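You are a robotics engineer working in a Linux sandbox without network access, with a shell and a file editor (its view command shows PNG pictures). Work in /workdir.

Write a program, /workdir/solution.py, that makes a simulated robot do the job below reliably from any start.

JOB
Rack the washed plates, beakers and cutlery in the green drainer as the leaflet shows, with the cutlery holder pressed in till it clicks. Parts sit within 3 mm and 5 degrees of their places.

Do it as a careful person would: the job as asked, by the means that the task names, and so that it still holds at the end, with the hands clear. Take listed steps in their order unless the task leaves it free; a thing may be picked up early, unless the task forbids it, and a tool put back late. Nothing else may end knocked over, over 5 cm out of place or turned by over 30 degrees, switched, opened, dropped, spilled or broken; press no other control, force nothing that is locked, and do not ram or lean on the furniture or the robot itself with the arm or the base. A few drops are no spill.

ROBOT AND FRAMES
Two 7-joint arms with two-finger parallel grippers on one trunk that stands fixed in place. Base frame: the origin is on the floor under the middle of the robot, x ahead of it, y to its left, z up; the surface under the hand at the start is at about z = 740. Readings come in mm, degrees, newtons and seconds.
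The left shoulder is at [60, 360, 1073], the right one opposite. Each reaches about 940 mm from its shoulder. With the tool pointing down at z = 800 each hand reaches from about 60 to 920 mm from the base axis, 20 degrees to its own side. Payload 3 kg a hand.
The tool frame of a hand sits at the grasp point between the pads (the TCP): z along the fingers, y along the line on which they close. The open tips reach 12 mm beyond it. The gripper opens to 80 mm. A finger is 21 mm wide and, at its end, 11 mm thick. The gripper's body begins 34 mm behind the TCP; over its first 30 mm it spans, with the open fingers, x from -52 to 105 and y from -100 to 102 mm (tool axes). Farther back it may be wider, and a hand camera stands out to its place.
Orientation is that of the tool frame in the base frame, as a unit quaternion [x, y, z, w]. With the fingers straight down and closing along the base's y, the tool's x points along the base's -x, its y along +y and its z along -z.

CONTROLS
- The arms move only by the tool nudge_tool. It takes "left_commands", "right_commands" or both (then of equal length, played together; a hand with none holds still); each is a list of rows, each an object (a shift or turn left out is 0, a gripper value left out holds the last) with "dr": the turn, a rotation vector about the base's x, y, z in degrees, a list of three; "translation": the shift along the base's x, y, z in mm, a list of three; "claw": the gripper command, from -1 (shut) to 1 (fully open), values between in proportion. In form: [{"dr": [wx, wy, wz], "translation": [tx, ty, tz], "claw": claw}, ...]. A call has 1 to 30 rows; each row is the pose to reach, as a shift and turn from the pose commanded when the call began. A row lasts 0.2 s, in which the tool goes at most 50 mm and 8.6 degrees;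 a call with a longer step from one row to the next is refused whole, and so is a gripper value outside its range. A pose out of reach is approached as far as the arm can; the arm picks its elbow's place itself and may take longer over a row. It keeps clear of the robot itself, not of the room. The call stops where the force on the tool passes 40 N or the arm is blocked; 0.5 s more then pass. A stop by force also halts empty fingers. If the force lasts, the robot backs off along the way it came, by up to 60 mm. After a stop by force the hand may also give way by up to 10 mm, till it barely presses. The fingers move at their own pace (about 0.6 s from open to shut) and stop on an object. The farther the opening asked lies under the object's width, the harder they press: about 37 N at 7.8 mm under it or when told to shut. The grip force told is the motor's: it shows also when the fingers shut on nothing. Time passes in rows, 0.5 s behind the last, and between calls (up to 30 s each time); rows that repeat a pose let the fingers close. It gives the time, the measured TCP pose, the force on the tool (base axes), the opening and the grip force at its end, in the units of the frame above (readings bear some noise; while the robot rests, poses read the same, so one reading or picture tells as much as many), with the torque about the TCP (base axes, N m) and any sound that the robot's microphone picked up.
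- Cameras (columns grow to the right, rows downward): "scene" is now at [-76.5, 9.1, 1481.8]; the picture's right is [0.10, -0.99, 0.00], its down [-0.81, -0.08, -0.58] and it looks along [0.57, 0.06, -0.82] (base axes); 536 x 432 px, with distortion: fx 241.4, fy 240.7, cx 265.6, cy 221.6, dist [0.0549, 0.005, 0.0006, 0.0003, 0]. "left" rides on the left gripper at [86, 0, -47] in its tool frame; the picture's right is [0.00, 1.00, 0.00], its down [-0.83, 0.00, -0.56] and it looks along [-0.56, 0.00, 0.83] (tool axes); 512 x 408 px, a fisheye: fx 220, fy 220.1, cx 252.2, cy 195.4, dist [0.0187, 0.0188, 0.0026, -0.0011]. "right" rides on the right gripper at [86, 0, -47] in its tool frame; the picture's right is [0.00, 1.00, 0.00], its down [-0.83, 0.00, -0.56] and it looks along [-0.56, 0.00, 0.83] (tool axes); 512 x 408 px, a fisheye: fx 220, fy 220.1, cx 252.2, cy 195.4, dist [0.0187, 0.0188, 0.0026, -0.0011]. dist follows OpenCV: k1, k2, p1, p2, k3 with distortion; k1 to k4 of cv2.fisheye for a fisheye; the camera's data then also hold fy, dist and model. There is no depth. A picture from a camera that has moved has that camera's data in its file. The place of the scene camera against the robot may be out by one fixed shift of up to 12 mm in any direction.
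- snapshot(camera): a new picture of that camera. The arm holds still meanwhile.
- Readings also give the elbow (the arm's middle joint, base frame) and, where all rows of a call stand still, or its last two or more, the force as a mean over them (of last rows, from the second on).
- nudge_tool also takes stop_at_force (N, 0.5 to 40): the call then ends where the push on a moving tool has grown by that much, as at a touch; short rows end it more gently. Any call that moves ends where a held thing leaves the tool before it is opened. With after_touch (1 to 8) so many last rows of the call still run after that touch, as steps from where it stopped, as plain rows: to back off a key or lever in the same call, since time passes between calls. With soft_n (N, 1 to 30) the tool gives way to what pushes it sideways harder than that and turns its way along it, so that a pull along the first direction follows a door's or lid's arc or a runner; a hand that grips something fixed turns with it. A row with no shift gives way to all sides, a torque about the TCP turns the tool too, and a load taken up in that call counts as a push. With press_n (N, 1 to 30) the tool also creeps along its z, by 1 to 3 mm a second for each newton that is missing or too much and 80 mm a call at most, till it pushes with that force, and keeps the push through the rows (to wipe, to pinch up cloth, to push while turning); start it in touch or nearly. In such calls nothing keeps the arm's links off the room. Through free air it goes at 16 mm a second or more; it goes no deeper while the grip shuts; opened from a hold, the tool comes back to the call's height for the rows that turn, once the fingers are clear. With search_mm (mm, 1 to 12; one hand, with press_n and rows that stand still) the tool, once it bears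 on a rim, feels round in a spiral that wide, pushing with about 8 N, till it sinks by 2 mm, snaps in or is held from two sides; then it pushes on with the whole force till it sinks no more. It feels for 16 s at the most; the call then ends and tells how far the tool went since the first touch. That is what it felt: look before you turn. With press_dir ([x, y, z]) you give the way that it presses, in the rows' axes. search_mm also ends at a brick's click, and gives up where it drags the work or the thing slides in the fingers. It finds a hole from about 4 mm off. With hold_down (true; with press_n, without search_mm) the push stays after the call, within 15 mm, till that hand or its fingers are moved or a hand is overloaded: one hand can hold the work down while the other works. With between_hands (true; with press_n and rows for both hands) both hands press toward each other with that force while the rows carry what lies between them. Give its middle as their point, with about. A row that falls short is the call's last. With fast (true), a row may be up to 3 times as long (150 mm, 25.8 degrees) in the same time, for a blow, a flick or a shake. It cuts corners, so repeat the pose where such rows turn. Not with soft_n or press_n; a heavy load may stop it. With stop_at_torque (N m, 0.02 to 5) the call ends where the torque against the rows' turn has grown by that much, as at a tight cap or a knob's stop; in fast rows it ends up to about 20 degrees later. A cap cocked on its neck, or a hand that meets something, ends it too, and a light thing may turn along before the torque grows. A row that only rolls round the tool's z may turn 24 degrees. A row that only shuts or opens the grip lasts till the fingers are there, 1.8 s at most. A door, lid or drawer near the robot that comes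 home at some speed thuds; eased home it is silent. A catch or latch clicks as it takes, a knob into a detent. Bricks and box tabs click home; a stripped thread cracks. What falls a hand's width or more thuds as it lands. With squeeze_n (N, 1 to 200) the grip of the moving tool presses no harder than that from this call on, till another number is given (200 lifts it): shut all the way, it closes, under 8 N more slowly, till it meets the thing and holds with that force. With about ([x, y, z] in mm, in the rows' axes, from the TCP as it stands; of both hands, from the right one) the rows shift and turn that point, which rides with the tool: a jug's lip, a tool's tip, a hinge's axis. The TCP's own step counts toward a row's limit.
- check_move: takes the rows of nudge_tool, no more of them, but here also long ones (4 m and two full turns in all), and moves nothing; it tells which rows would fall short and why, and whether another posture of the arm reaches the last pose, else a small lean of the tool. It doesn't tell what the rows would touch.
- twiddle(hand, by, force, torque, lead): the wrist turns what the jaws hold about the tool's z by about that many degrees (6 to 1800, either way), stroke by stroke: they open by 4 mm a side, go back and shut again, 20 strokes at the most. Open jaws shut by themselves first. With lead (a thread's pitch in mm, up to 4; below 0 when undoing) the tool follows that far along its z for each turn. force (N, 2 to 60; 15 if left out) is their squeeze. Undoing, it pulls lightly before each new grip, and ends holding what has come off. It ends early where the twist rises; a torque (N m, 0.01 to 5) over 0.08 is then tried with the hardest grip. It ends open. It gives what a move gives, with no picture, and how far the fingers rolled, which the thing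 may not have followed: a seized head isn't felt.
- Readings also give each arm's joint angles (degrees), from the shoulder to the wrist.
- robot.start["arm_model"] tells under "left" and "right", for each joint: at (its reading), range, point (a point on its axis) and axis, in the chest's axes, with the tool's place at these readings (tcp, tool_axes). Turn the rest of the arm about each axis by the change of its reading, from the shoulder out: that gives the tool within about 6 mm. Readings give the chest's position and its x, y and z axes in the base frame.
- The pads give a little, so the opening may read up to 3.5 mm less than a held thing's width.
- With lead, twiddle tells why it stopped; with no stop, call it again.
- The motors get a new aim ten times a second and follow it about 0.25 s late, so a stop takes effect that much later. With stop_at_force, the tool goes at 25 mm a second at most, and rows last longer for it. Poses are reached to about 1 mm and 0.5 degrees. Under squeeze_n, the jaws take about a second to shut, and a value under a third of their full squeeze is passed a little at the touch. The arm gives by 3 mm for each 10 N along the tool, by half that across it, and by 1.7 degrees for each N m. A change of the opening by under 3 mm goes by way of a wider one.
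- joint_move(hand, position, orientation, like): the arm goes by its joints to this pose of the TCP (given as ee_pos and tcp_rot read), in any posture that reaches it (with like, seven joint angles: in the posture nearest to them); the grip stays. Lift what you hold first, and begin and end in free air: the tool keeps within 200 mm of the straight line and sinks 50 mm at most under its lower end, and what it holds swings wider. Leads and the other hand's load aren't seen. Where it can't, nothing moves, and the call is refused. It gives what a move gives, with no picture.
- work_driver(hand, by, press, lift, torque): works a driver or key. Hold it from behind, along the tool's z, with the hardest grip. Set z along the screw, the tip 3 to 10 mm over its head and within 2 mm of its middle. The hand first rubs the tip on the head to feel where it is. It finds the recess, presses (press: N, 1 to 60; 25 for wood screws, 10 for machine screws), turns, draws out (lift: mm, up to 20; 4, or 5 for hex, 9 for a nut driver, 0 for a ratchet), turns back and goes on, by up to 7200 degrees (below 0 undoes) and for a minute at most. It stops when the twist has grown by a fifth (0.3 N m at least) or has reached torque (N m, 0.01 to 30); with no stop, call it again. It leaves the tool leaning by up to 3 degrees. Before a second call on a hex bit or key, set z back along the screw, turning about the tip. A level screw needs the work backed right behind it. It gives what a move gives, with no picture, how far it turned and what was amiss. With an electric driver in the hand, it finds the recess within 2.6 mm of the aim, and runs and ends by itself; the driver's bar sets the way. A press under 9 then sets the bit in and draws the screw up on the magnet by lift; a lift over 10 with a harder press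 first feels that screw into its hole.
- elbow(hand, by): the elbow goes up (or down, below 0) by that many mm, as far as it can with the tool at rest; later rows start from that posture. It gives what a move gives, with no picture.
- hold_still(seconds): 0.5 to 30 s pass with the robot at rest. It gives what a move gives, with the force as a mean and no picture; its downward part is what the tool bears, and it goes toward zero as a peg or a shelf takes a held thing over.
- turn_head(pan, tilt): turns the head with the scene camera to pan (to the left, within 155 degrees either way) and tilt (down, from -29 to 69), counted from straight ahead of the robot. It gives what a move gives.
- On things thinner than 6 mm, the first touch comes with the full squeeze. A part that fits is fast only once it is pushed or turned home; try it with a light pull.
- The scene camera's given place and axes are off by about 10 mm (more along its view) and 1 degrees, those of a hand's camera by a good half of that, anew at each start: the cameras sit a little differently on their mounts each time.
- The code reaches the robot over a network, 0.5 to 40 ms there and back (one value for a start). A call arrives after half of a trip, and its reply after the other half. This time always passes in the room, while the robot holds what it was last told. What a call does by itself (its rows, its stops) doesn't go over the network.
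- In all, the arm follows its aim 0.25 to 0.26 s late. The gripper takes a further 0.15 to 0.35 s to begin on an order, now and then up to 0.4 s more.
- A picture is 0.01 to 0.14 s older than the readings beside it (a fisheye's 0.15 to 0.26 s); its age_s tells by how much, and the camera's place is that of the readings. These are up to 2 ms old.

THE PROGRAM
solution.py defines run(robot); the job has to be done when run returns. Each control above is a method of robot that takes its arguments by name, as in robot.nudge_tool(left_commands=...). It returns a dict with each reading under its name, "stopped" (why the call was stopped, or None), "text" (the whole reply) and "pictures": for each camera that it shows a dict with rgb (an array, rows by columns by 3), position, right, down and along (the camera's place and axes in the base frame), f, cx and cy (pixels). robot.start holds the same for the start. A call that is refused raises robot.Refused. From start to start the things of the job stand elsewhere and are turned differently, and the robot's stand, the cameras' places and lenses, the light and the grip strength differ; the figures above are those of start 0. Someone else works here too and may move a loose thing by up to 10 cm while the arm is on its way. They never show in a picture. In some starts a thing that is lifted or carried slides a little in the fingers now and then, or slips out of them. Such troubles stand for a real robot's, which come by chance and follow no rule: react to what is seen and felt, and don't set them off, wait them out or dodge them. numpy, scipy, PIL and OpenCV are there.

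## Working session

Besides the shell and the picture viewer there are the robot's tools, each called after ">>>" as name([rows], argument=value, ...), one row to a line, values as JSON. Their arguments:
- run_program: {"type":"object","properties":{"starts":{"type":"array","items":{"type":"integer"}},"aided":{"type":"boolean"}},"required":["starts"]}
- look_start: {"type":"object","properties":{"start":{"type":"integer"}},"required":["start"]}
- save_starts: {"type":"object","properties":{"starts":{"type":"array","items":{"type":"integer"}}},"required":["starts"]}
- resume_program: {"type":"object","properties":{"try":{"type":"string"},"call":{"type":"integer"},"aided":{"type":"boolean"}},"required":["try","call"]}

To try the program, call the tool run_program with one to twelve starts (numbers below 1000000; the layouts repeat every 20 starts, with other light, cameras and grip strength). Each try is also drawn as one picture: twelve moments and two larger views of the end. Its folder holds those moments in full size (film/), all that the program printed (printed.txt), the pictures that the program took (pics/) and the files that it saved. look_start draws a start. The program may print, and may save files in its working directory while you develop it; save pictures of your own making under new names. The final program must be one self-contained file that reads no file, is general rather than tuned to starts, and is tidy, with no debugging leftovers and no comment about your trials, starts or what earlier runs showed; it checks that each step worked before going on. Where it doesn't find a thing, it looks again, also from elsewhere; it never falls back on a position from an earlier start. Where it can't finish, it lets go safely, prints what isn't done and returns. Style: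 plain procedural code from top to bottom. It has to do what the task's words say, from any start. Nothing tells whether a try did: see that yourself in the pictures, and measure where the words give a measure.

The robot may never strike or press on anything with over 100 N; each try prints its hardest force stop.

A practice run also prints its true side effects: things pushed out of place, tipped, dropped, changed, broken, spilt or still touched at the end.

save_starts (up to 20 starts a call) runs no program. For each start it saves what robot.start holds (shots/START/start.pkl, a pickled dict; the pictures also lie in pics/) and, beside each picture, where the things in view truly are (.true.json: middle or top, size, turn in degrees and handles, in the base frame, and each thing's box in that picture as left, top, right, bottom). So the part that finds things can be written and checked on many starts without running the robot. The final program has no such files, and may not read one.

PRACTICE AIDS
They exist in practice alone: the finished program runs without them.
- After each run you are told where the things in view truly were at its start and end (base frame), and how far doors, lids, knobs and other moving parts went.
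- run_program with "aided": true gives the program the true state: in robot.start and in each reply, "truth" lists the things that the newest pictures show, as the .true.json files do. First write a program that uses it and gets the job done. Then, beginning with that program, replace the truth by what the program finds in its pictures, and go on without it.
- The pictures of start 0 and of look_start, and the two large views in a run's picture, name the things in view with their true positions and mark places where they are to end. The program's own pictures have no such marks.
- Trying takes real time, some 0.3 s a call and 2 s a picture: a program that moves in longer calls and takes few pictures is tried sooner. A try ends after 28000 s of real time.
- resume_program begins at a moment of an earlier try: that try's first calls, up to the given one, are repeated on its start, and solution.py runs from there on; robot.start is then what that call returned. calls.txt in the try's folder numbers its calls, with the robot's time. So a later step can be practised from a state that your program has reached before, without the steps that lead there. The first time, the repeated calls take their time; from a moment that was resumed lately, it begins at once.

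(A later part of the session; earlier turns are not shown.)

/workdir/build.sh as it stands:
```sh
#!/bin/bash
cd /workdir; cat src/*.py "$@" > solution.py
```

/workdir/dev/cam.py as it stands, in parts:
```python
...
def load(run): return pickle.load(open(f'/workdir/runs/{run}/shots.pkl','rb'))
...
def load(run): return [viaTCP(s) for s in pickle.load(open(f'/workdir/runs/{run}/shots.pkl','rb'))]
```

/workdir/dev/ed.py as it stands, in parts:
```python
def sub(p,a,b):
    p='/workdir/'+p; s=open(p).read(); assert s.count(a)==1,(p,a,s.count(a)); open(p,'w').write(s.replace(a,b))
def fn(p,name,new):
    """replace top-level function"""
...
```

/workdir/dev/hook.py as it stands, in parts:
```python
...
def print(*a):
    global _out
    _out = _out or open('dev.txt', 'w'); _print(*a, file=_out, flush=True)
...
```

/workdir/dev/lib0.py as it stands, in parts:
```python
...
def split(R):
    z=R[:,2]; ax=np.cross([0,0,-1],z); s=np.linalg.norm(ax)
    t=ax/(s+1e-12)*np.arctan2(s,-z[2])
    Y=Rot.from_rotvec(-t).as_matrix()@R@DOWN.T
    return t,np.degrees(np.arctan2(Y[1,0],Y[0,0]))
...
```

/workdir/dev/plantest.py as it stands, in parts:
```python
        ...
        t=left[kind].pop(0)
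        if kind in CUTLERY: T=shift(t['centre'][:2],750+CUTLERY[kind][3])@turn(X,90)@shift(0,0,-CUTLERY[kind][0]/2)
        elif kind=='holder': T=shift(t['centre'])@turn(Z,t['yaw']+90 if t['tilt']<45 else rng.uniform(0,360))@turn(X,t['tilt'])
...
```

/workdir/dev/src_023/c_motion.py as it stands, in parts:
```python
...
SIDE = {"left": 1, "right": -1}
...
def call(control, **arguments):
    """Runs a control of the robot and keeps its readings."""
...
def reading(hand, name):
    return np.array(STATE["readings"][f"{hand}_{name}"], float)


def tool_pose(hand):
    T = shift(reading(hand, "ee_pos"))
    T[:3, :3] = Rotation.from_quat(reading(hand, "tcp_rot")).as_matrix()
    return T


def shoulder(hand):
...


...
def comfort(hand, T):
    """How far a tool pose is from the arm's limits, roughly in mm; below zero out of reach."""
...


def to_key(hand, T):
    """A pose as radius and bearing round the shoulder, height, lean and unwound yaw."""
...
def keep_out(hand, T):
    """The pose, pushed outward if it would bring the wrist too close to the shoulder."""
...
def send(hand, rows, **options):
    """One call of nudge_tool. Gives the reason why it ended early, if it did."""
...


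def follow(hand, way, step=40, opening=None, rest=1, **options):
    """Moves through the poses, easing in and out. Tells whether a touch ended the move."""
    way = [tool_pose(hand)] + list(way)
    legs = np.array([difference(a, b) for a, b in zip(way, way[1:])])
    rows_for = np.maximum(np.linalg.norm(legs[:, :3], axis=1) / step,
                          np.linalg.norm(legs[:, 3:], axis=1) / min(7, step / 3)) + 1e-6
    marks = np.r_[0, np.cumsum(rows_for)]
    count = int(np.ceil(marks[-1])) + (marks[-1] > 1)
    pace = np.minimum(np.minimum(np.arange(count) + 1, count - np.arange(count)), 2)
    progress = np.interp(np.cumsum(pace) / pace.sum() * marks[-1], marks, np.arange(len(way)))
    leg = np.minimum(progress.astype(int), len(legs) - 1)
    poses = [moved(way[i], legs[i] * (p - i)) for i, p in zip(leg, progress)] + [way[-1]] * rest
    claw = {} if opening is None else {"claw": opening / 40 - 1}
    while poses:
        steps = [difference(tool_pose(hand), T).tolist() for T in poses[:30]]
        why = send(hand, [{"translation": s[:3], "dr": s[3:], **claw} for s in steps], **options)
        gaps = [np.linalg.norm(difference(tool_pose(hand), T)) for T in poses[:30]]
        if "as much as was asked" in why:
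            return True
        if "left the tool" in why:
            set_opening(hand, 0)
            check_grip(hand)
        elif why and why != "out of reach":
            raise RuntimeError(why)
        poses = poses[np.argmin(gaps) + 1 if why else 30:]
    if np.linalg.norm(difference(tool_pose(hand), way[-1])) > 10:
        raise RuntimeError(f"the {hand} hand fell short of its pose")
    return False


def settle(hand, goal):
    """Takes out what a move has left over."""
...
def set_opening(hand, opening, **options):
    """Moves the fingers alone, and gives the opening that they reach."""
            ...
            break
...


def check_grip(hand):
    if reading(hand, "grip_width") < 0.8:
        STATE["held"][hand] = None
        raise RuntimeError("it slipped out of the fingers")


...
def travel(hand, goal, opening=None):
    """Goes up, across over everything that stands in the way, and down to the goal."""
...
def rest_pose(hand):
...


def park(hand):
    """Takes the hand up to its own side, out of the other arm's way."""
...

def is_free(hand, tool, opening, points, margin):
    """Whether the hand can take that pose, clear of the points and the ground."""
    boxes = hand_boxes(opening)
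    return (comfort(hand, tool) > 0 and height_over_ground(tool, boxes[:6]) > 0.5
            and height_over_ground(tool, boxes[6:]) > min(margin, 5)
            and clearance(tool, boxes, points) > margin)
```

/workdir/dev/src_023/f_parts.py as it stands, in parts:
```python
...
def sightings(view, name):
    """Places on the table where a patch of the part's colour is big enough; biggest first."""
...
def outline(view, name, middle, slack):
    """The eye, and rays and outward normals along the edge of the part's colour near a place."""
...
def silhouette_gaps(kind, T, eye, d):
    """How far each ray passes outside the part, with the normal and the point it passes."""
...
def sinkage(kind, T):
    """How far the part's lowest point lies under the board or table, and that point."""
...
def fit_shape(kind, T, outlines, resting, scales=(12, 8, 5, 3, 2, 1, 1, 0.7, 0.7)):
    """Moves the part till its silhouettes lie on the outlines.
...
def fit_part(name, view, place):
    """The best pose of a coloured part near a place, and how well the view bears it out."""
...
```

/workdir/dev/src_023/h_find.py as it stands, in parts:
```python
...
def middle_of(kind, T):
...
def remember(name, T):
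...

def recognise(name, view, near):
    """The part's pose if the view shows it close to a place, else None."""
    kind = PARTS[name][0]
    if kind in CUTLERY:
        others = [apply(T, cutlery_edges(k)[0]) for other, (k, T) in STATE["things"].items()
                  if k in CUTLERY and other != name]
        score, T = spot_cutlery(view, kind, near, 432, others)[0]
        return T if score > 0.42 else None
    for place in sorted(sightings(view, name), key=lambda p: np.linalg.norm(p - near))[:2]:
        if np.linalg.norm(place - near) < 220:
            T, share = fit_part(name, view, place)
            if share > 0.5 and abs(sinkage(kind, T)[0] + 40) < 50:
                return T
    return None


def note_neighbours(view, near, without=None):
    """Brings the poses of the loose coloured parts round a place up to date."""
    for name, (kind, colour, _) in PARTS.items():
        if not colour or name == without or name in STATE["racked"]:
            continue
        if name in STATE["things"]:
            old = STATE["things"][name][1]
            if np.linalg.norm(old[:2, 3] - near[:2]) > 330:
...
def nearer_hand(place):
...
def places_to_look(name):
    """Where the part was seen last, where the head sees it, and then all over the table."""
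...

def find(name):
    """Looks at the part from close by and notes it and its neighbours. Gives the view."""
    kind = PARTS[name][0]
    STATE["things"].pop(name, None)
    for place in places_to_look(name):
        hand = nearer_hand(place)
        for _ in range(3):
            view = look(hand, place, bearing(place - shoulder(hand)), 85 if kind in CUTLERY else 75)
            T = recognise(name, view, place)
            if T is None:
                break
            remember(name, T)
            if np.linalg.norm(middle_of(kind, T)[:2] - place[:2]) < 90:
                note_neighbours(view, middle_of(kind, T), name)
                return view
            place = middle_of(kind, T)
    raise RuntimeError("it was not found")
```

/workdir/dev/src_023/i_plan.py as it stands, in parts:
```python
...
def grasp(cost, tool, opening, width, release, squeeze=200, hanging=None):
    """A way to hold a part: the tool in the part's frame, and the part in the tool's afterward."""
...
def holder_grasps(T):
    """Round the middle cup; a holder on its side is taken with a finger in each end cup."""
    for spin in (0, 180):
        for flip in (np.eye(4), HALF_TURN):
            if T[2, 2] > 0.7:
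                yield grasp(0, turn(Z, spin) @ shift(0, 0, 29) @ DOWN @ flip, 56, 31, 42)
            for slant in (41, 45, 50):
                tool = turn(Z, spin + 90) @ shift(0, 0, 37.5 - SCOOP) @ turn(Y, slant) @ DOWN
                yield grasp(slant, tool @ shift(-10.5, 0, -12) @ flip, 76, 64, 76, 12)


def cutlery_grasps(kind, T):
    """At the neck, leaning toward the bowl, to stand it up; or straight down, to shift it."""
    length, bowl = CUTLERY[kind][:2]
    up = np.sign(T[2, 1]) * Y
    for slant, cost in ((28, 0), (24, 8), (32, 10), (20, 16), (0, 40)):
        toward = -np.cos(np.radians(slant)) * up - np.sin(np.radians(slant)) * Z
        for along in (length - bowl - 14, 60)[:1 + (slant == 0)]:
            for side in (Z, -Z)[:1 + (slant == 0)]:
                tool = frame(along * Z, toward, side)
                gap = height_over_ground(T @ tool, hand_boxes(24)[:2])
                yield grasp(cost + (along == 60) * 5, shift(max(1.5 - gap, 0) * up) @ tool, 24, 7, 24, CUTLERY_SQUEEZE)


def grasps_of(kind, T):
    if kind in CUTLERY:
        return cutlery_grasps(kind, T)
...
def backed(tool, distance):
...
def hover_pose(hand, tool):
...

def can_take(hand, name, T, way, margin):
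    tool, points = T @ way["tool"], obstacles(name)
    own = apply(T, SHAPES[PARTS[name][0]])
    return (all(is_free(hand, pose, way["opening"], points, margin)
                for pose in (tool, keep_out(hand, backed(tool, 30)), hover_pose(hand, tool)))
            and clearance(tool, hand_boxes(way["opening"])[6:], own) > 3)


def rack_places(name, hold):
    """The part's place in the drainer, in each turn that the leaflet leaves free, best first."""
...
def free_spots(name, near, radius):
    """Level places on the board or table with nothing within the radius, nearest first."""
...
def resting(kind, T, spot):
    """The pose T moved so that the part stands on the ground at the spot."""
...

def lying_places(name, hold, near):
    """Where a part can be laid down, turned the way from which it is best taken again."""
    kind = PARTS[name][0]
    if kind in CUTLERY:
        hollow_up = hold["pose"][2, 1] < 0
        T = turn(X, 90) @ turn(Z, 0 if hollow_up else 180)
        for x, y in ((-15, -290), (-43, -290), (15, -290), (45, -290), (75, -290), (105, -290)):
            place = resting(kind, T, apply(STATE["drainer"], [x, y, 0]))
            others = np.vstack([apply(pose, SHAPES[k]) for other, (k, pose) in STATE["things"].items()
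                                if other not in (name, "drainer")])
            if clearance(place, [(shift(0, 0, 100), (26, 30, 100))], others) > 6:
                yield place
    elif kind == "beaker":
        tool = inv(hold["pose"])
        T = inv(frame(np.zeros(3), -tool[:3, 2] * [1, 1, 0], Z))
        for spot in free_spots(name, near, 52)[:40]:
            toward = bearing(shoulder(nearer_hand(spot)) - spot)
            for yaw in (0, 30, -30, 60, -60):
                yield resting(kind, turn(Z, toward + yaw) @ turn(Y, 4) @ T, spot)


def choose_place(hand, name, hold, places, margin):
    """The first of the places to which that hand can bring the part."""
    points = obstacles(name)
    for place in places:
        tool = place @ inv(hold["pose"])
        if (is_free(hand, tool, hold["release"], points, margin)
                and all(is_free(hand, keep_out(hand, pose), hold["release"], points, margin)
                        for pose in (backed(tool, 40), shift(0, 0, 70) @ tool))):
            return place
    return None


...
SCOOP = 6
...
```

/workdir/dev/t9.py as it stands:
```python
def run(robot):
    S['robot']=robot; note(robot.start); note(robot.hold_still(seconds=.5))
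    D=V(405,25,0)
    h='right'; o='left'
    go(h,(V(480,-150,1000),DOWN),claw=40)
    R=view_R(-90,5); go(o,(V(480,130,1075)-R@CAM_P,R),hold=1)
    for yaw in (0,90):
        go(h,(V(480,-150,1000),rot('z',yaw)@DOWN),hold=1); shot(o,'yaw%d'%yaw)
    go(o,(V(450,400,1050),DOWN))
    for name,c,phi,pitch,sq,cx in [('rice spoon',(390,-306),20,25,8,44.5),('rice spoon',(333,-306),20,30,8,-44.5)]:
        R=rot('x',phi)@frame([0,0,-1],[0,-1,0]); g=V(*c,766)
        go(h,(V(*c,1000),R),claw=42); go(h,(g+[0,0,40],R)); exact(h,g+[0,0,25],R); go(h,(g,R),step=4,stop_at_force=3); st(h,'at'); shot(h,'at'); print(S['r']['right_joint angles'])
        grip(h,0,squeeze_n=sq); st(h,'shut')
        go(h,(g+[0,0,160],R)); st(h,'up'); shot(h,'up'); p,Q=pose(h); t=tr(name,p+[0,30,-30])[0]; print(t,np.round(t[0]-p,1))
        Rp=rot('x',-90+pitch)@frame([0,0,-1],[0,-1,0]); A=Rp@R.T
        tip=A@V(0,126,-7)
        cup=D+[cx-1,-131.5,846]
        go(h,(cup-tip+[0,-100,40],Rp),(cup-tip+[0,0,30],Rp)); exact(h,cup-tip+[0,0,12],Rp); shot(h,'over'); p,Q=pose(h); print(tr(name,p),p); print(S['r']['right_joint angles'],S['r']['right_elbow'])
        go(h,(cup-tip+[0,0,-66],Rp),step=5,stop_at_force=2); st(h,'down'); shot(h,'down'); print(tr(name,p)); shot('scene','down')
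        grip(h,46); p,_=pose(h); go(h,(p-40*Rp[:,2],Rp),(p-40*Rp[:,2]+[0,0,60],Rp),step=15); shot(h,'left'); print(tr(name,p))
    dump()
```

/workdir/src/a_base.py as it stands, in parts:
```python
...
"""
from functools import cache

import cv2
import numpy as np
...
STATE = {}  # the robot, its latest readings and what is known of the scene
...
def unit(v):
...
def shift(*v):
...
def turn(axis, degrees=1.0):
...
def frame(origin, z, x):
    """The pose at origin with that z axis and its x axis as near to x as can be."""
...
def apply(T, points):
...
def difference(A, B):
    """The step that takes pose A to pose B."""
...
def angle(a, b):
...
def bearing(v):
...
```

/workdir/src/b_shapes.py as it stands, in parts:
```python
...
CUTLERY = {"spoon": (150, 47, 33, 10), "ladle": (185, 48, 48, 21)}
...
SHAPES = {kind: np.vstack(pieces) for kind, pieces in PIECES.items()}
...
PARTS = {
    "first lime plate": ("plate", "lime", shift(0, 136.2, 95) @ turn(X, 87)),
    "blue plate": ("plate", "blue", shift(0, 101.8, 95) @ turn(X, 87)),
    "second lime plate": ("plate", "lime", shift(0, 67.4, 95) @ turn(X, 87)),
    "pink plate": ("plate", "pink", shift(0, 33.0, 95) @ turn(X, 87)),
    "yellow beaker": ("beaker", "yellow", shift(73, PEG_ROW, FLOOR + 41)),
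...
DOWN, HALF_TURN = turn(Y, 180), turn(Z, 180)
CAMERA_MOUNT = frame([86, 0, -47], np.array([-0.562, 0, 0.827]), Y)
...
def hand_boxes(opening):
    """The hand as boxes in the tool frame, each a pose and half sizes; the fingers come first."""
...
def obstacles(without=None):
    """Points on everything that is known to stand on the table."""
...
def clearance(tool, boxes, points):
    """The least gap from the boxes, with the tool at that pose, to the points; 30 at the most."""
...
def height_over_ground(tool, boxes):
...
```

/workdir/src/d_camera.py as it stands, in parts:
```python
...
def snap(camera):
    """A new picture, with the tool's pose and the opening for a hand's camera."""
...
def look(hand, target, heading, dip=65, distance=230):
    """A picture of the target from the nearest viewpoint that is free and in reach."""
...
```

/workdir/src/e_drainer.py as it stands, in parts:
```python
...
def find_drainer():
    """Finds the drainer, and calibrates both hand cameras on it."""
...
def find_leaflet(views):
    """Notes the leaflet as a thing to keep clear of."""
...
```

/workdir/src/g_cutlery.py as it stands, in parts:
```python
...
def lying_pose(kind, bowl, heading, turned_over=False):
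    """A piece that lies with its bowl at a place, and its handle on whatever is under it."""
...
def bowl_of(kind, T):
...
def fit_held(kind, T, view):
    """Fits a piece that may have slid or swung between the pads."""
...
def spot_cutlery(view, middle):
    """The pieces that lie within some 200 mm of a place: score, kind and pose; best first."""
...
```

```bash
cd /workdir; python - <<'E'
exec(open('/workdir/dev/ed.py').read())
# ---- find
fn('src/h_find.py','refit','''
def refit(name, T, views, held=False):
    """Fits a part to the views, from a pose close by; gives its pose and the worst view's share."""
    kind = PARTS[name][0]
    if kind in CUTLERY and held:
        return fit_held(kind, T, views[0])
    if kind in CUTLERY:
        return (fit_standing if T[2, 2] > 0.7 else fit_lying)(kind, T, views)
    seen, share = fit_shape(kind, T, [outline(view, name, T[:3, 3], 20) for view in views], not held)
    return seen if kind == "holder" else frame(seen[:3, 3], seen[:3, 2], T[:3, 0]), share
''')
fn('src/h_find.py','recognise','''
def recognise(name, view, near):
    """A coloured part's pose if the view shows it close to a place, else None."""
    for place in sorted(sightings(view, name), key=lambda p: np.linalg.norm(p - near))[:2]:
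        if np.linalg.norm(place - near) < 220:
            T, share = fit_part(name, view, place)
            if share > 0.5 and abs(sinkage(PARTS[name][0], T)[0] + 40) < 50:
                return T
    return None


def note_cutlery(view, near):
    """Brings the poses of the cutlery that lies round a place up to date."""
    pieces = [piece[1:] for piece in spot_cutlery(view, near) if piece[0] > 0.33]
    for kind in CUTLERY:
        names = [name for name in PARTS if PARTS[name][0] == kind and name not in STATE["racked"]]
        poses = [T for k, T in pieces if k == kind][:len(names)]
        poses.sort(key=lambda T: np.linalg.norm(middle_of(kind, T) - near))
        for name in names:
            STATE["things"].pop(name, None)
        for name, T in zip(names, poses):
            remember(name, T)
''')
fn('src/h_find.py','find','''
def find(name):
    """Looks at the part from close by and notes it and its neighbours. Gives the view."""
    kind = PARTS[name][0]
    STATE["things"].pop(name, None)
    for place in places_to_look(name):
        hand = nearer_hand(place)
        for _ in range(3):
            heading = bearing(place - shoulder(hand)) + (0, 50, -50)[STATE["failures"][name] % 3]
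            view = look(hand, place, heading, *((85, 210) if kind in CUTLERY else (75, 230)))
            if kind in CUTLERY:
                note_cutlery(view, place)
            elif (T := recognise(name, view, place)) is not None:
                remember(name, T)
            if name not in STATE["things"]:
                break
            if np.linalg.norm((STATE["last seen"][name] - place)[:2]) < 90:
                note_neighbours(view, STATE["last seen"][name], name)
                return view
            place = STATE["last seen"][name]
            del STATE["things"][name]
    raise RuntimeError("it was not found")
''')
sub('src/c_motion.py','< 0.8:\n        STATE["held"]','< 1.6:\n        STATE["held"]')
# ---- plan
sub('src/i_plan.py','''                tool = turn(Z, spin + 90) @ shift(0, 0, 37.5 - SCOOP) @ turn(Y, slant) @ DOWN
                yield grasp(slant, tool @ shift(-10.5, 0, -12) @ flip, 76, 64, 76, 12)''','''                tool = turn(Z, spin + 90) @ shift(0, 0, 30) @ turn(Y, slant) @ DOWN
                yield grasp(slant, tool @ shift(10.5, 0, -12) @ flip, 76, 65, 76)''')
fn('src/i_plan.py','cutlery_grasps','''
def cutlery_grasps(kind, T):
    """At the neck, leaning toward the bowl, to stand it up; or square to it, to shift it."""
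    length, bowl = CUTLERY[kind][:2]
    up = np.sign(T[2, 1]) * Y
    for slant, cost in ((28, 0), (24, 8), (32, 10), (20, 16), (0, 40)):
        toward = -np.cos(np.radians(slant)) * up - np.sin(np.radians(slant)) * Z
        for along in (length - bowl - 14, 60)[:1 + (slant == 0)]:
            for side in (Z, -Z)[:1 + (slant == 0)]:
                tool = frame(along * Z - Y, toward, side)
                gap = height_over_ground(T @ tool, hand_boxes(20)[:2])
                for opening in (20, 13):
                    yield grasp(cost + 5 * (along == 60) + 20 - opening,
                                shift(max(1.5 - gap, 0) * up) @ tool, opening, 7, 18, 15)
''')
fn('src/i_plan.py','lying_places','''
def lying_places(name, hold, near):
    """Where a part can be laid down, turned the way from which it is best taken again."""
    kind, D = PARTS[name][0], STATE["drainer"]
    if kind in CUTLERY:
        others = np.vstack([apply(pose, SHAPES[k]) for other, (k, pose) in STATE["things"].items()
                            if other not in (name, "drainer")])
        for x, y in [(x, y) for y in (-345, 270) for x in (-15, 15, -45, 45, 75, 105, 135)]:
            T = lying_pose(kind, apply(D, [x, y, 0]), bearing(-D[:3, 1]), hold["pose"][2, 1] > 0)
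            if clearance(T, [(shift(0, 0, 95), (26, 30, 100))], others) > 6:
                yield T
    elif kind == "beaker":
        tool = inv(hold["pose"])
        T = inv(frame(np.zeros(3), -tool[:3, 2] * [1, 1, 0], Z))
        for spot in free_spots(name, near, 52)[:40]:
            toward = bearing(shoulder(nearer_hand(spot)) - spot)
            for yaw in (0, 30, -30, 60, -60):
                yield resting(kind, turn(Z, toward + yaw) @ turn(Y, 4) @ T, spot)
''')
s=open('/workdir/src/i_plan.py').read(); s=s[:s.index('def choose_place')]+'''def can_place(hand, name, hold, place):
    tool, points = place @ inv(hold["pose"]), obstacles(name)
    return (is_free(hand, tool, hold["release"], points, 1.5)
            and all(is_free(hand, keep_out(hand, pose), hold["release"], points, 1.5)
                    for pose in (backed(tool, 30), shift(0, 0, 70) @ backed(tool, 30),
                                 shift(0, 0, 70) @ tool)))


def ways_to_take(name, T):
    """The hands and grasps that can take the part at that pose; the roomy and easy ones first."""
    kind, options = PARTS[name][0], []
    for way in grasps_of(kind, T):
        tool = T @ way["tool"]
        if tool[2, 2] > (-0.2 if kind in CUTLERY else -0.55) or abs(tool[2, 1]) > 0.5:
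            continue
        for hand in SIDE:
            ease = comfort(hand, tool)
            if ease > 0:
                turning = abs(to_key(hand, tool)[5] - to_key(hand, tool_pose(hand))[5])
                options.append((way["cost"] + max(60 - ease, 0) / 2 + turning / 15
                                + 60 * abs(tool[2, 1]) * (kind == "beaker")
                                + 30 * (hand != nearer_hand(T[:3, 3])), hand, way))
    options.sort(key=lambda option: option[0])
    for margin in (8, 2.5):
        yield from islice((option[1:] for option in options
                           if can_take(*option[1:], name, T, margin)), 40)


def can_be_racked(name, T):
    return any(can_place(hand, name, way, place) for hand, way in ways_to_take(name, T)
               for place in rack_places(name, way))


def choose_place(hand, name, hold, stage):
    """A place to which that hand can bring the part, or None.

    Stage 0 is its place in the drainer; 1 is one from which it can be racked; 2 is any better one.
    """
    kind, near = PARTS[name][0], STATE["last seen"][name]
    if stage == 0:
        places = rack_places(name, hold)
    elif stage == 1:
        places = (lying_places if kind in CUTLERY else upright_places)(name, hold, near)
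    else:
        places = lying_places(name, hold, near) if kind == "beaker" else []
    places = (place for place in places if can_place(hand, name, hold, place))
    return next((place for place in islice(places, 30)
                 if stage != 1 or can_be_racked(name, place)), None)


def choose_grasp(name):
    """The hand and grasp that bring the part to its place, or else a step nearer to it."""
    kind, T = STATE["things"][name]
    if kind in ("plate", "beaker") and abs(T[2, 2]) < 0.9:
        T = frame(T[:3, 3], T[:3, 2], Z)
        remember(name, T)
    for stage, ways in enumerate(tee(ways_to_take(name, T), 3)):
        for hand, way in ways:
            if choose_place(hand, name, way, stage) is not None:
                return hand, way
    raise RuntimeError("there is no way to take it")
'''
s=s.replace('def can_take(hand, name, T, way, margin):','def can_take(hand, way, name, T, margin):')
open('/workdir/src/i_plan.py','w').write(s)
sub('src/a_base.py','from functools import cache\n','from functools import cache\nfrom itertools import islice, tee\n')
E
cat > src/j_skills.py <<'E'

# ---------------------------------------------------------------- taking and placing

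def approach(name):
    """Brings a hand over the part and looks again from there. Gives the hand and the grasp."""
    kind = PARTS[name][0]
    views = [] if kind in CUTLERY and name in STATE["standing"] else [find(name)]
    STATE["standing"].discard(name)
    for _ in range(3):
        hand, way = choose_grasp(name)
        T = STATE["things"][name][1]
        travel(hand, hover_pose(hand, T @ way["tool"]), way["opening"])
        seen, share = refit(name, T, views + [snap(hand)])
        if share < 0.35 or np.linalg.norm(middle_of(kind, seen) - middle_of(kind, T)) > 12:
            break
        remember(name, seen)
        if np.linalg.norm(difference(T, seen)[3:]) < 8:
            return hand, way
    raise RuntimeError("it is no longer where it was")


def take(name):
    """Finds the part, grips it and lifts it. Gives the hand."""
    hand, way = approach(name)
    T = STATE["things"][name][1]
    tool = T @ way["tool"]
    if follow(hand, [backed(tool, 30)], stop_at_force=5):
        raise RuntimeError("the hand met something")
    settle(hand, backed(tool, 30))
    follow(hand, [backed(tool, -3.5 * way["pivots"])], step=6, stop_at_force=3)
    if apply(inv(tool), tool_pose(hand)[:3, 3])[2] < -4:
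        raise RuntimeError("the hand met something")
    if way["pivots"]:
        follow(hand, [backed(tool_pose(hand), 0.7)])
    tool = tool_pose(hand)
    width = set_opening(hand, 0, squeeze_n=way["squeeze"])
    if abs(width - way["width"]) > 3 + way["width"] / 6:
        raise RuntimeError(f"the fingers closed to {width:.0f} mm")
    del STATE["things"][name]
    pose = way["pose"] if way["pivots"] else inv(tool) @ T
    STATE["held"][hand] = way | {"name": name, "pose": pose, "as taken": pose, "from": tool}
    if way["pivots"]:
        swing_up(hand, tool, unit((T[:3, 3] - tool[:3, 3]) * [1, 1, 0]))
    else:
        follow(hand, [shift(0, 0, 15) @ tool, keep_out(hand, shift(0, 0, 70) @ tool)], step=15)
    check_grip(hand)
    STATE["held"][hand]["from"] = tool_pose(hand)
    return hand


def swing_up(hand, tool, inward):
    """Lifts a plate in an arc over its far edge, so that it turns upright in the fingers."""
    arc = [shift(side * inward + up * Z) @ tool
           for side, up in ((0, 10), (5, 35), (20, 70), (42, 100), (62, 125), (66, 150))]
    follow(hand, arc[:2], step=9)
    if reading(hand, "grip_width") > 27:
        follow(hand, [tool], step=9)
        STATE["held"][hand] = None
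        raise RuntimeError("it does not turn in the fingers")
    follow(hand, [keep_out(hand, T) for T in arc[2:]], step=12)


def measure_in_hand(hand):
    """Notes how the part really lies in the fingers."""
    check_grip(hand)
    hold, tool, view = STATE["held"][hand], tool_pose(hand), snap(hand)
    T, share = refit(hold["name"], tool @ hold["as taken"], [view], held=True)
    if share < 0.7:
        T, share = max((T, share), refit(hold["name"], T, [view], held=True), key=lambda f: f[1])
    if share < 0.35:
        raise RuntimeError("it cannot be made out in the fingers")
    hold["pose"] = inv(tool) @ T


def destination(hand):
    """Where the held part goes next, and whether that is its place in the drainer."""
    hold = STATE["held"][hand]
    for stage in range(3):
        place = choose_place(hand, hold["name"], hold, stage)
        if place is not None:
            return place, stage == 0
    raise RuntimeError("there is no way to put it down")


def press_home(hand):
    """Presses the holder into its socket till it clicks."""
    reply = call("nudge_tool", **{hand + "_commands": [{}] * 5}, press_n=25, search_mm=3)
    if "snap" not in reply["text"] and "click" not in reply["text"]:
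        raise RuntimeError("it did not click")


def draw_back(hand):
    """Draws open fingers a little way back along their own direction, and then up."""
    clear = backed(tool_pose(hand), 30)
    follow(hand, [clear, keep_out(hand, shift(0, 0, 35) @ clear)], step=15, rest=2)


def let_go(hand):
    hold, tool = STATE["held"][hand], tool_pose(hand)
    set_opening(hand, max(hold["release"], reading(hand, "grip_width") + 5))
    STATE["held"][hand] = None
    remember(hold["name"], tool @ hold["pose"])
    draw_back(hand)


def put(hand):
    """Brings the held part to its destination and lets go. Tells whether that was the drainer."""
    hold = STATE["held"][hand]
    kind = PARTS[hold["name"]][0]
    place, racks = destination(hand)
    for _ in range(3):
        rise = {"plate": 165, "beaker": 95, "holder": 40}.get(kind, 90) if racks else 40
        above = keep_out(hand, shift(0, 0, rise) @ place @ inv(hold["pose"]))
        travel(hand, above)
        measure_in_hand(hand)
        place, racks = destination(hand)
        tool = place @ inv(hold["pose"])
        if np.linalg.norm(difference(above, shift(0, 0, rise) @ tool)) < 50:
            break
    else:
        raise RuntimeError("it keeps shifting in the fingers")
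    entry = {"plate": 78, "beaker": 66, "holder": 20}.get(kind, 76) if racks else 15
    aside = STATE["drainer"][:3, 1] * 4 * (kind == "plate")
    follow(hand, [keep_out(hand, shift(aside + rise * Z) @ tool), shift(aside + entry * Z) @ tool],
           step=15)
    settle(hand, shift(aside + entry * Z) @ tool)
    way = [shift(aside + 52 * Z) @ tool, shift(38 * Z) @ tool] if kind == "plate" else []
    if not follow(hand, way + [shift(0, 0, 6) @ tool], step=5, stop_at_force=3):
        follow(hand, [shift(0, 0, -14) @ tool], step=2, stop_at_force=2.5)
    check_grip(hand)
    if tool_pose(hand)[2, 3] - tool[2, 3] > 12:
        raise RuntimeError("it does not go down")
    if racks and kind == "holder":
        press_home(hand)
    let_go(hand)
    return racks


def put_back(hand):
    """Sets the held part down by touch where it was taken from."""
    start = STATE["held"][hand]["from"]
    travel(hand, start)
    follow(hand, [shift(0, 0, -160) @ start], step=4, stop_at_force=3)
    let_go(hand)


# ---------------------------------------------------------------- checking

def misfit(name, T):
    """How far a part is from its place, in mm and degrees."""
    kind, _, place = PARTS[name]
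    place = STATE["drainer"] @ place
    off = np.linalg.norm(middle_of(kind, T) - middle_of(kind, place))
    if kind in ("plate", "beaker"):
        return off, angle(T[:3, 2], place[:3, 2])
    return off, min(np.linalg.norm(difference(T @ flip, place)[3:])
                    for flip in (np.eye(4), HALF_TURN)[:1 + (kind == "holder")])


def shows_in_place(name, view):
    """Whether the view bears out that the part sits in its place."""
    kind, _, place = PARTS[name]
    place = STATE["drainer"] @ place
    if kind in CUTLERY:
        remember(name, place)
        return True
    eye, d, outward = outline(view, name, place[:3, 3], 10)
    T, share = fit_shape(kind, place, [(eye, d, outward)], True, (3, 2, 1, 1, 0.7, 0.7))
    off, askew = misfit(name, T)
    if (share > 0.4 and off < 4 and askew < 6
            and np.mean(silhouette_gaps(kind, T, eye, d)[0] > 2.5) < 0.12):
        remember(name, T)
        return True
    return False


def sits_right(hand, name):
    """Looks whether the part is in its place, from other sides too where there is doubt."""
    kind, _, place = PARTS[name]
    place = STATE["drainer"] @ place
    if kind in CUTLERY:
        for heading, dip in ((-90, 75), (-90, 55), (-50, 65)):
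            view = look(hand, bowl_of(kind, place), heading, dip, 150)
        return shows_in_place(name, view)
    return any(shows_in_place(name, look(hand, place[:3, 3], heading, 72))
               for heading in ((-40, 0, -90) if kind == "plate" else (60, 0, -40)))


# ---------------------------------------------------------------- the job

def recover():
    """Draws the hands away from whatever they touch, after a step has gone wrong."""
    for hand in SIDE:
        tool = tool_pose(hand)
        try:
            if STATE["held"][hand]:
                rise = np.clip(STATE["drainer"][2, 3] + 300 - tool[2, 3], 0, 80)
                follow(hand, [keep_out(hand, shift(0, 0, rise) @ tool)], step=15)
            elif tool[2, 3] < STATE["drainer"][2, 3] + 220:
                set_opening(hand, max(reading(hand, "grip_width") + 6, 18))
                draw_back(hand)
            if hand in STATE["tangled"]:
                untangle(hand)
        except RuntimeError as trouble:
            print(f"{hand} hand: {trouble}")


def rack(name):
    """Takes a part and puts it down, in the drainer if it can. Tells whether it sits there."""
    hand = take(name)
    for _ in range(3):
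        try:
            return put(hand) and sits_right(hand, name)
        except RuntimeError as trouble:
            if not STATE["held"][hand]:
                raise
            print(f"{name}: {trouble}")
            recover()
    put_back(hand)
    return False


def swap_with_twin(name):
    """Lets two loose parts that look alike change names, so that the other is tried next."""
    known = STATE["things"]
    for other in PARTS:
        if (other != name and PARTS[other][:2] == PARTS[name][:2] and other not in STATE["racked"]
                and name in known and other in known):
            mine, theirs = known[name][1], known[other][1]
            remember(name, theirs)
            remember(other, mine)


def do_step(names):
    """Racks the parts of one step. Plates go in from the back; of others, any that can be had."""
    failures = STATE["failures"]
    while todo := [name for name in names if name not in STATE["racked"] and failures[name] < 9]:
        holding = [hand for hand in SIDE if STATE["held"][hand]]
        name = todo[0] if PARTS[todo[0]][0] == "plate" else min(todo, key=lambda n: failures[n] // 3)
        try:
            if holding:
                put_back(holding[0])
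            if rack(name):
                STATE["racked"].add(name)
        except RuntimeError as trouble:
            print(f"{name}: {trouble}")
            recover()
            if "no way" in str(trouble):
                swap_with_twin(name)
        failures[name] += 1


def survey():
    """Finds the drainer, the leaflet, the cutlery and, roughly, the other parts."""
    scene, views = find_drainer()
    find_leaflet(views)
    for name, (kind, colour, _) in PARTS.items():
        if colour:
            seen = [place for place in sightings(scene, name) if all(
                np.linalg.norm(place - other) > 30 for other in STATE["last seen"].values())]
            if seen:
                STATE["last seen"][name] = seen[0]
    rests = apply(STATE["drainer"], [-60, -290, 0])
    note_cutlery(look("right", rests, 20, 85, 210), rests)


def run(robot):
    STATE.update(robot=robot, readings=dict(robot.start), drainer=shift(450, 0, 750), things={},
                 gains={}, racked=set(), standing=set(), tangled=set(),
                 held=dict.fromkeys(SIDE), mounts=dict.fromkeys(SIDE, CAMERA_MOUNT),
                 failures=dict.fromkeys(PARTS, 0))
    STATE["last seen"] = {}
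    survey()
    for kinds in (["plate"], ["beaker"], ["holder"], CUTLERY):
        do_step([name for name in PARTS if PARTS[name][0] in kinds])
    for hand in SIDE:
        park(hand)
E
python - <<'E'
exec(open('/workdir/dev/ed.py').read())
sub('src/c_motion.py','''> 10:
        raise RuntimeError(f"the {hand} hand fell short''','''> 10:
        STATE["tangled"].add(hand)
        raise RuntimeError(f"the {hand} hand fell short''')
sub('src/c_motion.py','def is_free(','''def untangle(hand):
    """Brings an arm that has run into its limits back to its rest posture, high over the table."""
    STATE["tangled"].discard(hand)
    rise = max(1100 - tool_pose(hand)[2, 3], 1)
    send(hand, [{"translation": [0, 0, up]} for up in np.linspace(0, rise, 14)[1:]])
    rest, side = rest_pose(hand), SIDE[hand]
    call("joint_move", hand=hand, position=rest[:3, 3].tolist(),
         orientation=Rotation.from_matrix(rest[:3, :3]).as_quat().tolist(),
         like=[40 * side, -20, 0, 140, 0, 60, 40 * side])


def is_free(''')
sub('dev/plantest.py',"T=shift(t['centre'][:2],750+CUTLERY[kind][3])@turn(X,90)@shift(0,0,-CUTLERY[kind][0]/2)","T=lying_pose(kind,np.add(t['centre'],[0,-(CUTLERY[kind][0]-CUTLERY[kind][1])/2,0]),-90,len(sys.argv)>3)")
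import pickle,glob
L=pickle.load(open('/workdir/runs/022_start105/log.pkl','rb'))
for l in L[:3]: print(l['where'],l['rd']['left_joint angles'],l['rd']['right_joint angles'])
E
(python dev/plantest.py "range(0,20,2)" > /tmp/a & python dev/plantest.py "range(1,20,2)" > /tmp/b; wait); cat /tmp/a /tmp/b | sort -n
```

```text
send<follow<travel<park<find_drainer<survey<survey [-37.9, -26.3, -2.0, 144.1, -1.0, 62.2, -39.2] [-10.4, -23.3, -0.1, 138.9, -0.1, 64.3, -10.5]
send<follow<travel<park<find_drainer<survey<survey [-37.9, -26.3, -2.0, 144.1, -1.0, 62.2, -39.2] [-21.3, -27.5, -17.1, 143.9, -8.8, 62.8, -32.6]
snap<snap<find_drainer<survey<survey [-37.9, -26.3, -2.0, 144.1, -1.0, 62.2, -39.2] [-21.3, -27.5, -17.1, 143.9, -8.8, 62.8, -32.6]
0 pL0/53/142 pL0/243/163 pL0/160/168 pL0/99/163 bR0/4/234(3s) bR0/241/179(3s) bR0/238/130(4s) hR0/123/126 sR0/104/181d3 sR0/62/186d3 lR0/9/179d0
1 pL0/99/201 pL0/146/195 pL0/218/189 pL0/180/184 bR0/105/182(3s) bR0/207/242(3s) bR0/57/199(3s) hR0/133/210 sR0/162/141d3 sR0/137/180d3 lR0/83/173d0
2 pL0/78/156 pL0/201/173 pL0/198/188 pL0/153/182 bR47/129/160(2s) bR0/190/248(3s) bR0/93/200(4s) hR0/203/175 sR0/148/142d3 sR0/110/171d3 lR0/54/164d0
3 pL0/88/156 pL0/202/173 pL0/198/188 pL0/124/182 bR0/214/193(2s) bR0/177/248(3s) bR0/123/200(3s) hR0/174/196 sR0/148/142d3 sR0/110/171d3 lR0/54/164d0
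4 pL0/74/182 pL0/185/185 pL0/243/179 pL0/116/174 bR0/131/224(3s) bR0/44/216(3s) bR0/180/163(3s) hR0/243/167 sR0/142/176d3 sR0/99/184d3 lR0/46/176d0
5 pL0/79/174 pL0/244/170 pL0/214/165 pL0/59/161 bR53/140/63>(16s) bR57/173/18>(21s) bR0/147/222(3s) bR0/150/158(4s) bR0/175/97(3s) hR0/173/122 sR0/135/201d3 sR0/96/192d3 lR0/51/198d0
6 pL0/76/156 pL0/171/173 pL0/217/188 pL0/180/182 bR47/51/63>(15s) bR59/163/163>(17s) bR59/163/163>(16s) bR59/163/163>(16s) bR47/126/200>(22s) bR0/95/248(3s) bR0/135/200(2s) hR0/202/175 sR0/148/142d3 sR0/110/171d3 lR0/54/164d0
7 pL0/129/185 pL0/162/180 pL0/234/171 pL0/107/147 bR0/164/230(2s) bR0/128/201(3s) bR0/220/138(3s) hR0/131/169 sR0/154/196d3 sR0/133/203d3 lR0/89/196d0
8 pL0/60/90 pL0/183/106 pL0/226/124 pL0/113/144 bR0/213/196(4s) bR0/187/230(4s) bR0/94/165(4s) hR0/228/192 sR0/131/135d3 sR0/74/161d3 lL0/24/140d0
9 pL0/106/192 pL0/169/187 pL0/227/182 pL0/118/178 bR0/223/208(3s) bR0/117/226(3s) bR0/121/167(3s) hR0/235/137 sR0/157/171d3 sR0/133/192d3 lR0/83/185d0
10 pL0/30/113 pL0/204/132 pL0/157/153 pL0/107/171 bR0/82/231(4s) bR0/86/215(3s) bR0/192/161(3s) hR0/193/157 sR0/115/168d3 sR0/76/174d3 lR0/20/167d0
11 pL0/102/201 pL0/196/195 pL0/206/189 pL0/126/184 bR0/128/182(3s) bR0/104/242(4s) bR0/213/199(3s) hR0/154/152 sR0/162/141d3 sR0/137/180d3 lR0/83/173d0
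12 pL0/100/200 pL0/103/204 pL0/244/198 pL0/148/192 bR0/92/154(2s) bR0/173/211(2s) bR0/84/233(3s) hR0/222/230 sR0/169/108d3 sR0/146/167d3 lR0/90/149d0
13 pL0/100/200 pL0/136/204 pL0/244/198 pL0/188/192 bR0/167/154(3s) bR0/225/211(4s) bR0/117/233(3s) hR41/43/140> hR0/98/166 sR0/169/108d3 sR0/146/167d3 lR0/90/149d0
14 pL0/76/156 pL0/159/173 pL0/212/188 pL0/145/182 bR0/246/193(4s) bR0/197/248(3s) bR0/146/200(3s) hR0/174/196 sR0/148/142d3 sR0/110/171d3 lR0/54/164d0
15 pL0/59/182 pL0/178/185 pL0/202/179 pL0/115/174 bR0/180/224(2s) bR0/145/216(3s) bR0/189/163(3s) hR0/82/161 sR0/142/176d3 sR0/99/184d3 lR0/46/176d0
16 pL0/118/185 pL0/165/180 pL0/234/171 pL0/149/147 bR0/137/230(2s) bR0/216/201(3s) bR0/115/138(3s) hR0/246/120 sR0/154/196d3 sR0/133/203d3 lR0/89/196d0
17 pL0/111/201 pL0/203/195 pL0/243/189 pL0/140/184 bR0/31/182(3s) bR0/216/242(2s) orange beaker:FAIL(8s) hR45/152/147> hR0/133/152 sR0/162/141d3 sR0/137/180d3 lR0/83/173d0
18 pL0/94/156 pL0/240/173 pL0/239/188 pL0/122/182 bR0/228/193(3s) bR0/158/248(3s) bR57/88/66>(31s) bR0/113/200(3s) hR0/189/196 sR0/148/142d3 sR0/110/171d3 lR0/54/164d0
19 pL0/15/142 pL0/222/163 pL0/191/168 pL0/75/163 bR0/114/234(2s) bR47/227/114>(23s) bR0/173/179(3s) bL0/147/161(5s) hR0/106/126 sR0/104/181d3 sR0/62/186d3 lR0/9/179d0
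```

```bash
cd /workdir; python - <<'E'
exec(open('/workdir/dev/ed.py').read())
sub('src/c_motion.py','like=[40 * side, -20, 0, 140, 0, 60, 40 * side])','like=[-40, -26, 0, 144, 0, 62, -40])')
sub('src/c_motion.py','rest, side = rest_pose(hand), SIDE[hand]','rest = rest_pose(hand)')
sub('src/i_plan.py','length - bowl - 14','length - bowl - 11')
fn('src/i_plan.py','ways_to_take','''
def ways_to_take(name, T, tiers=(True, False)):
    """The hands and grasps that can take the part at that pose; the plain and roomy ones first."""
    kind = PARTS[name][0]
    ways = [way for way in grasps_of(kind, T)
            if (T @ way["tool"])[2, 2] < (-0.2 if kind in CUTLERY else -0.55)
            and abs((T @ way["tool"])[2, 1]) < 0.5]
    yaws = {hand: to_key(hand, tool_pose(hand))[5] for hand in SIDE}
    for plain in tiers:
        options = []
        for hand, way in product(SIDE, ways):
            tool = T @ way["tool"]
            if (way["cost"] < 40) == plain and (ease := comfort(hand, tool)) > 0:
                options.append((way["cost"] + max(60 - ease, 0) / 2
                                + abs(to_key(hand, tool)[5] - yaws[hand]) / 15
                                + 60 * abs(tool[2, 1]) * (kind == "beaker")
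                                + 30 * (hand != nearer_hand(T[:3, 3])), hand, way))
        options.sort(key=lambda option: option[0])
        for margin in (8, 2.5):
            yield from islice((option[1:] for option in options
                               if can_take(*option[1:], name, T, margin)), 40)
''')
sub('src/i_plan.py','for hand, way in ways_to_take(name, T)\n','for hand, way in ways_to_take(name, T, [True])\n')
sub('src/a_base.py','islice, tee','islice, product, tee')
sub('src/i_plan.py','''@cache
def''','''@cache
def''') if False else None
E
cat > dev/p2.py <<'E'
exec(open('/workdir/dev/off.py').read())
import cProfile
src=open('/workdir/dev/plantest.py').read().split('\n',1)[1]
sys.argv=['x','[6]']
cProfile.run(src,'/tmp/prof')
import pstats; pstats.Stats('/tmp/prof').sort_stats('cumtime').print_stats(22)
E
python dev/p2.py | cut -c1-150 | grep -v "^$" | head -32
```

```text
6 pL0/81/156 pL0/179/173 pL0/207/188 pL0/171/182 bR52/172/17(6s) bR47/120/200>(18s) bR0/95/248 bR0/135/200 hR0/202/175 sR0/148/142d0 sR0/109/172d0 lR0
Mon Dec 21 11:41:54 2026    /tmp/prof
         7522206 function calls (7517334 primitive calls) in 28.375 seconds
   Ordered by: cumulative time
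   List reduced from 227 to 22 due to restriction <22>
   ncalls  tottime  percall  cumtime  percall filename:lineno(function)
        1    0.001    0.001   28.380   28.380 {built-in method builtins.exec}
       12    0.001    0.000   26.448    2.204 <string>:1390(choose_grasp)
       73    0.203    0.003   21.591    0.296 <string>:1346(ways_to_take)
    10894    4.175    0.000   14.739    0.001 <string>:268(posture)
       79    0.009    0.000   12.845    0.163 <string>:1364(<genexpr>)
      857    0.031    0.000   12.835    0.015 <string>:1264(can_take)
     2141    0.033    0.000    9.144    0.004 <string>:441(is_free)
       71    0.003    0.000    8.239    0.116 <string>:1373(choose_place)
       71    0.000    0.000    7.697    0.108 {built-in method builtins.next}
       95    0.000    0.000    7.697    0.081 <string>:1386(<genexpr>)
     1793    0.242    0.000    7.476    0.004 <string>:313(keep_out)
     4469    0.051    0.000    6.402    0.001 <string>:285(comfort)
       95    0.005    0.000    6.090    0.064 <string>:1385(<genexpr>)
      876    0.020    0.000    5.738    0.007 <string>:1338(can_place)
      884    0.004    0.000    5.567    0.006 {built-in method builtins.all}
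     2043    0.008    0.000    4.610    0.002 <string>:1267(<genexpr>)
      915    0.432    0.000    4.598    0.005 <string>:225(clearance)
   171979    1.309    0.000    4.007    0.000 <string>:26(unit)
      857    0.004    0.000    3.522    0.004 <string>:1260(hover_pose)
      915    0.522    0.001    3.274    0.004 <string>:203(box_distance)
```

```bash
cd /workdir
./build.sh dev/hook.py; python -c "import solution"
```

```text
(no output)
```

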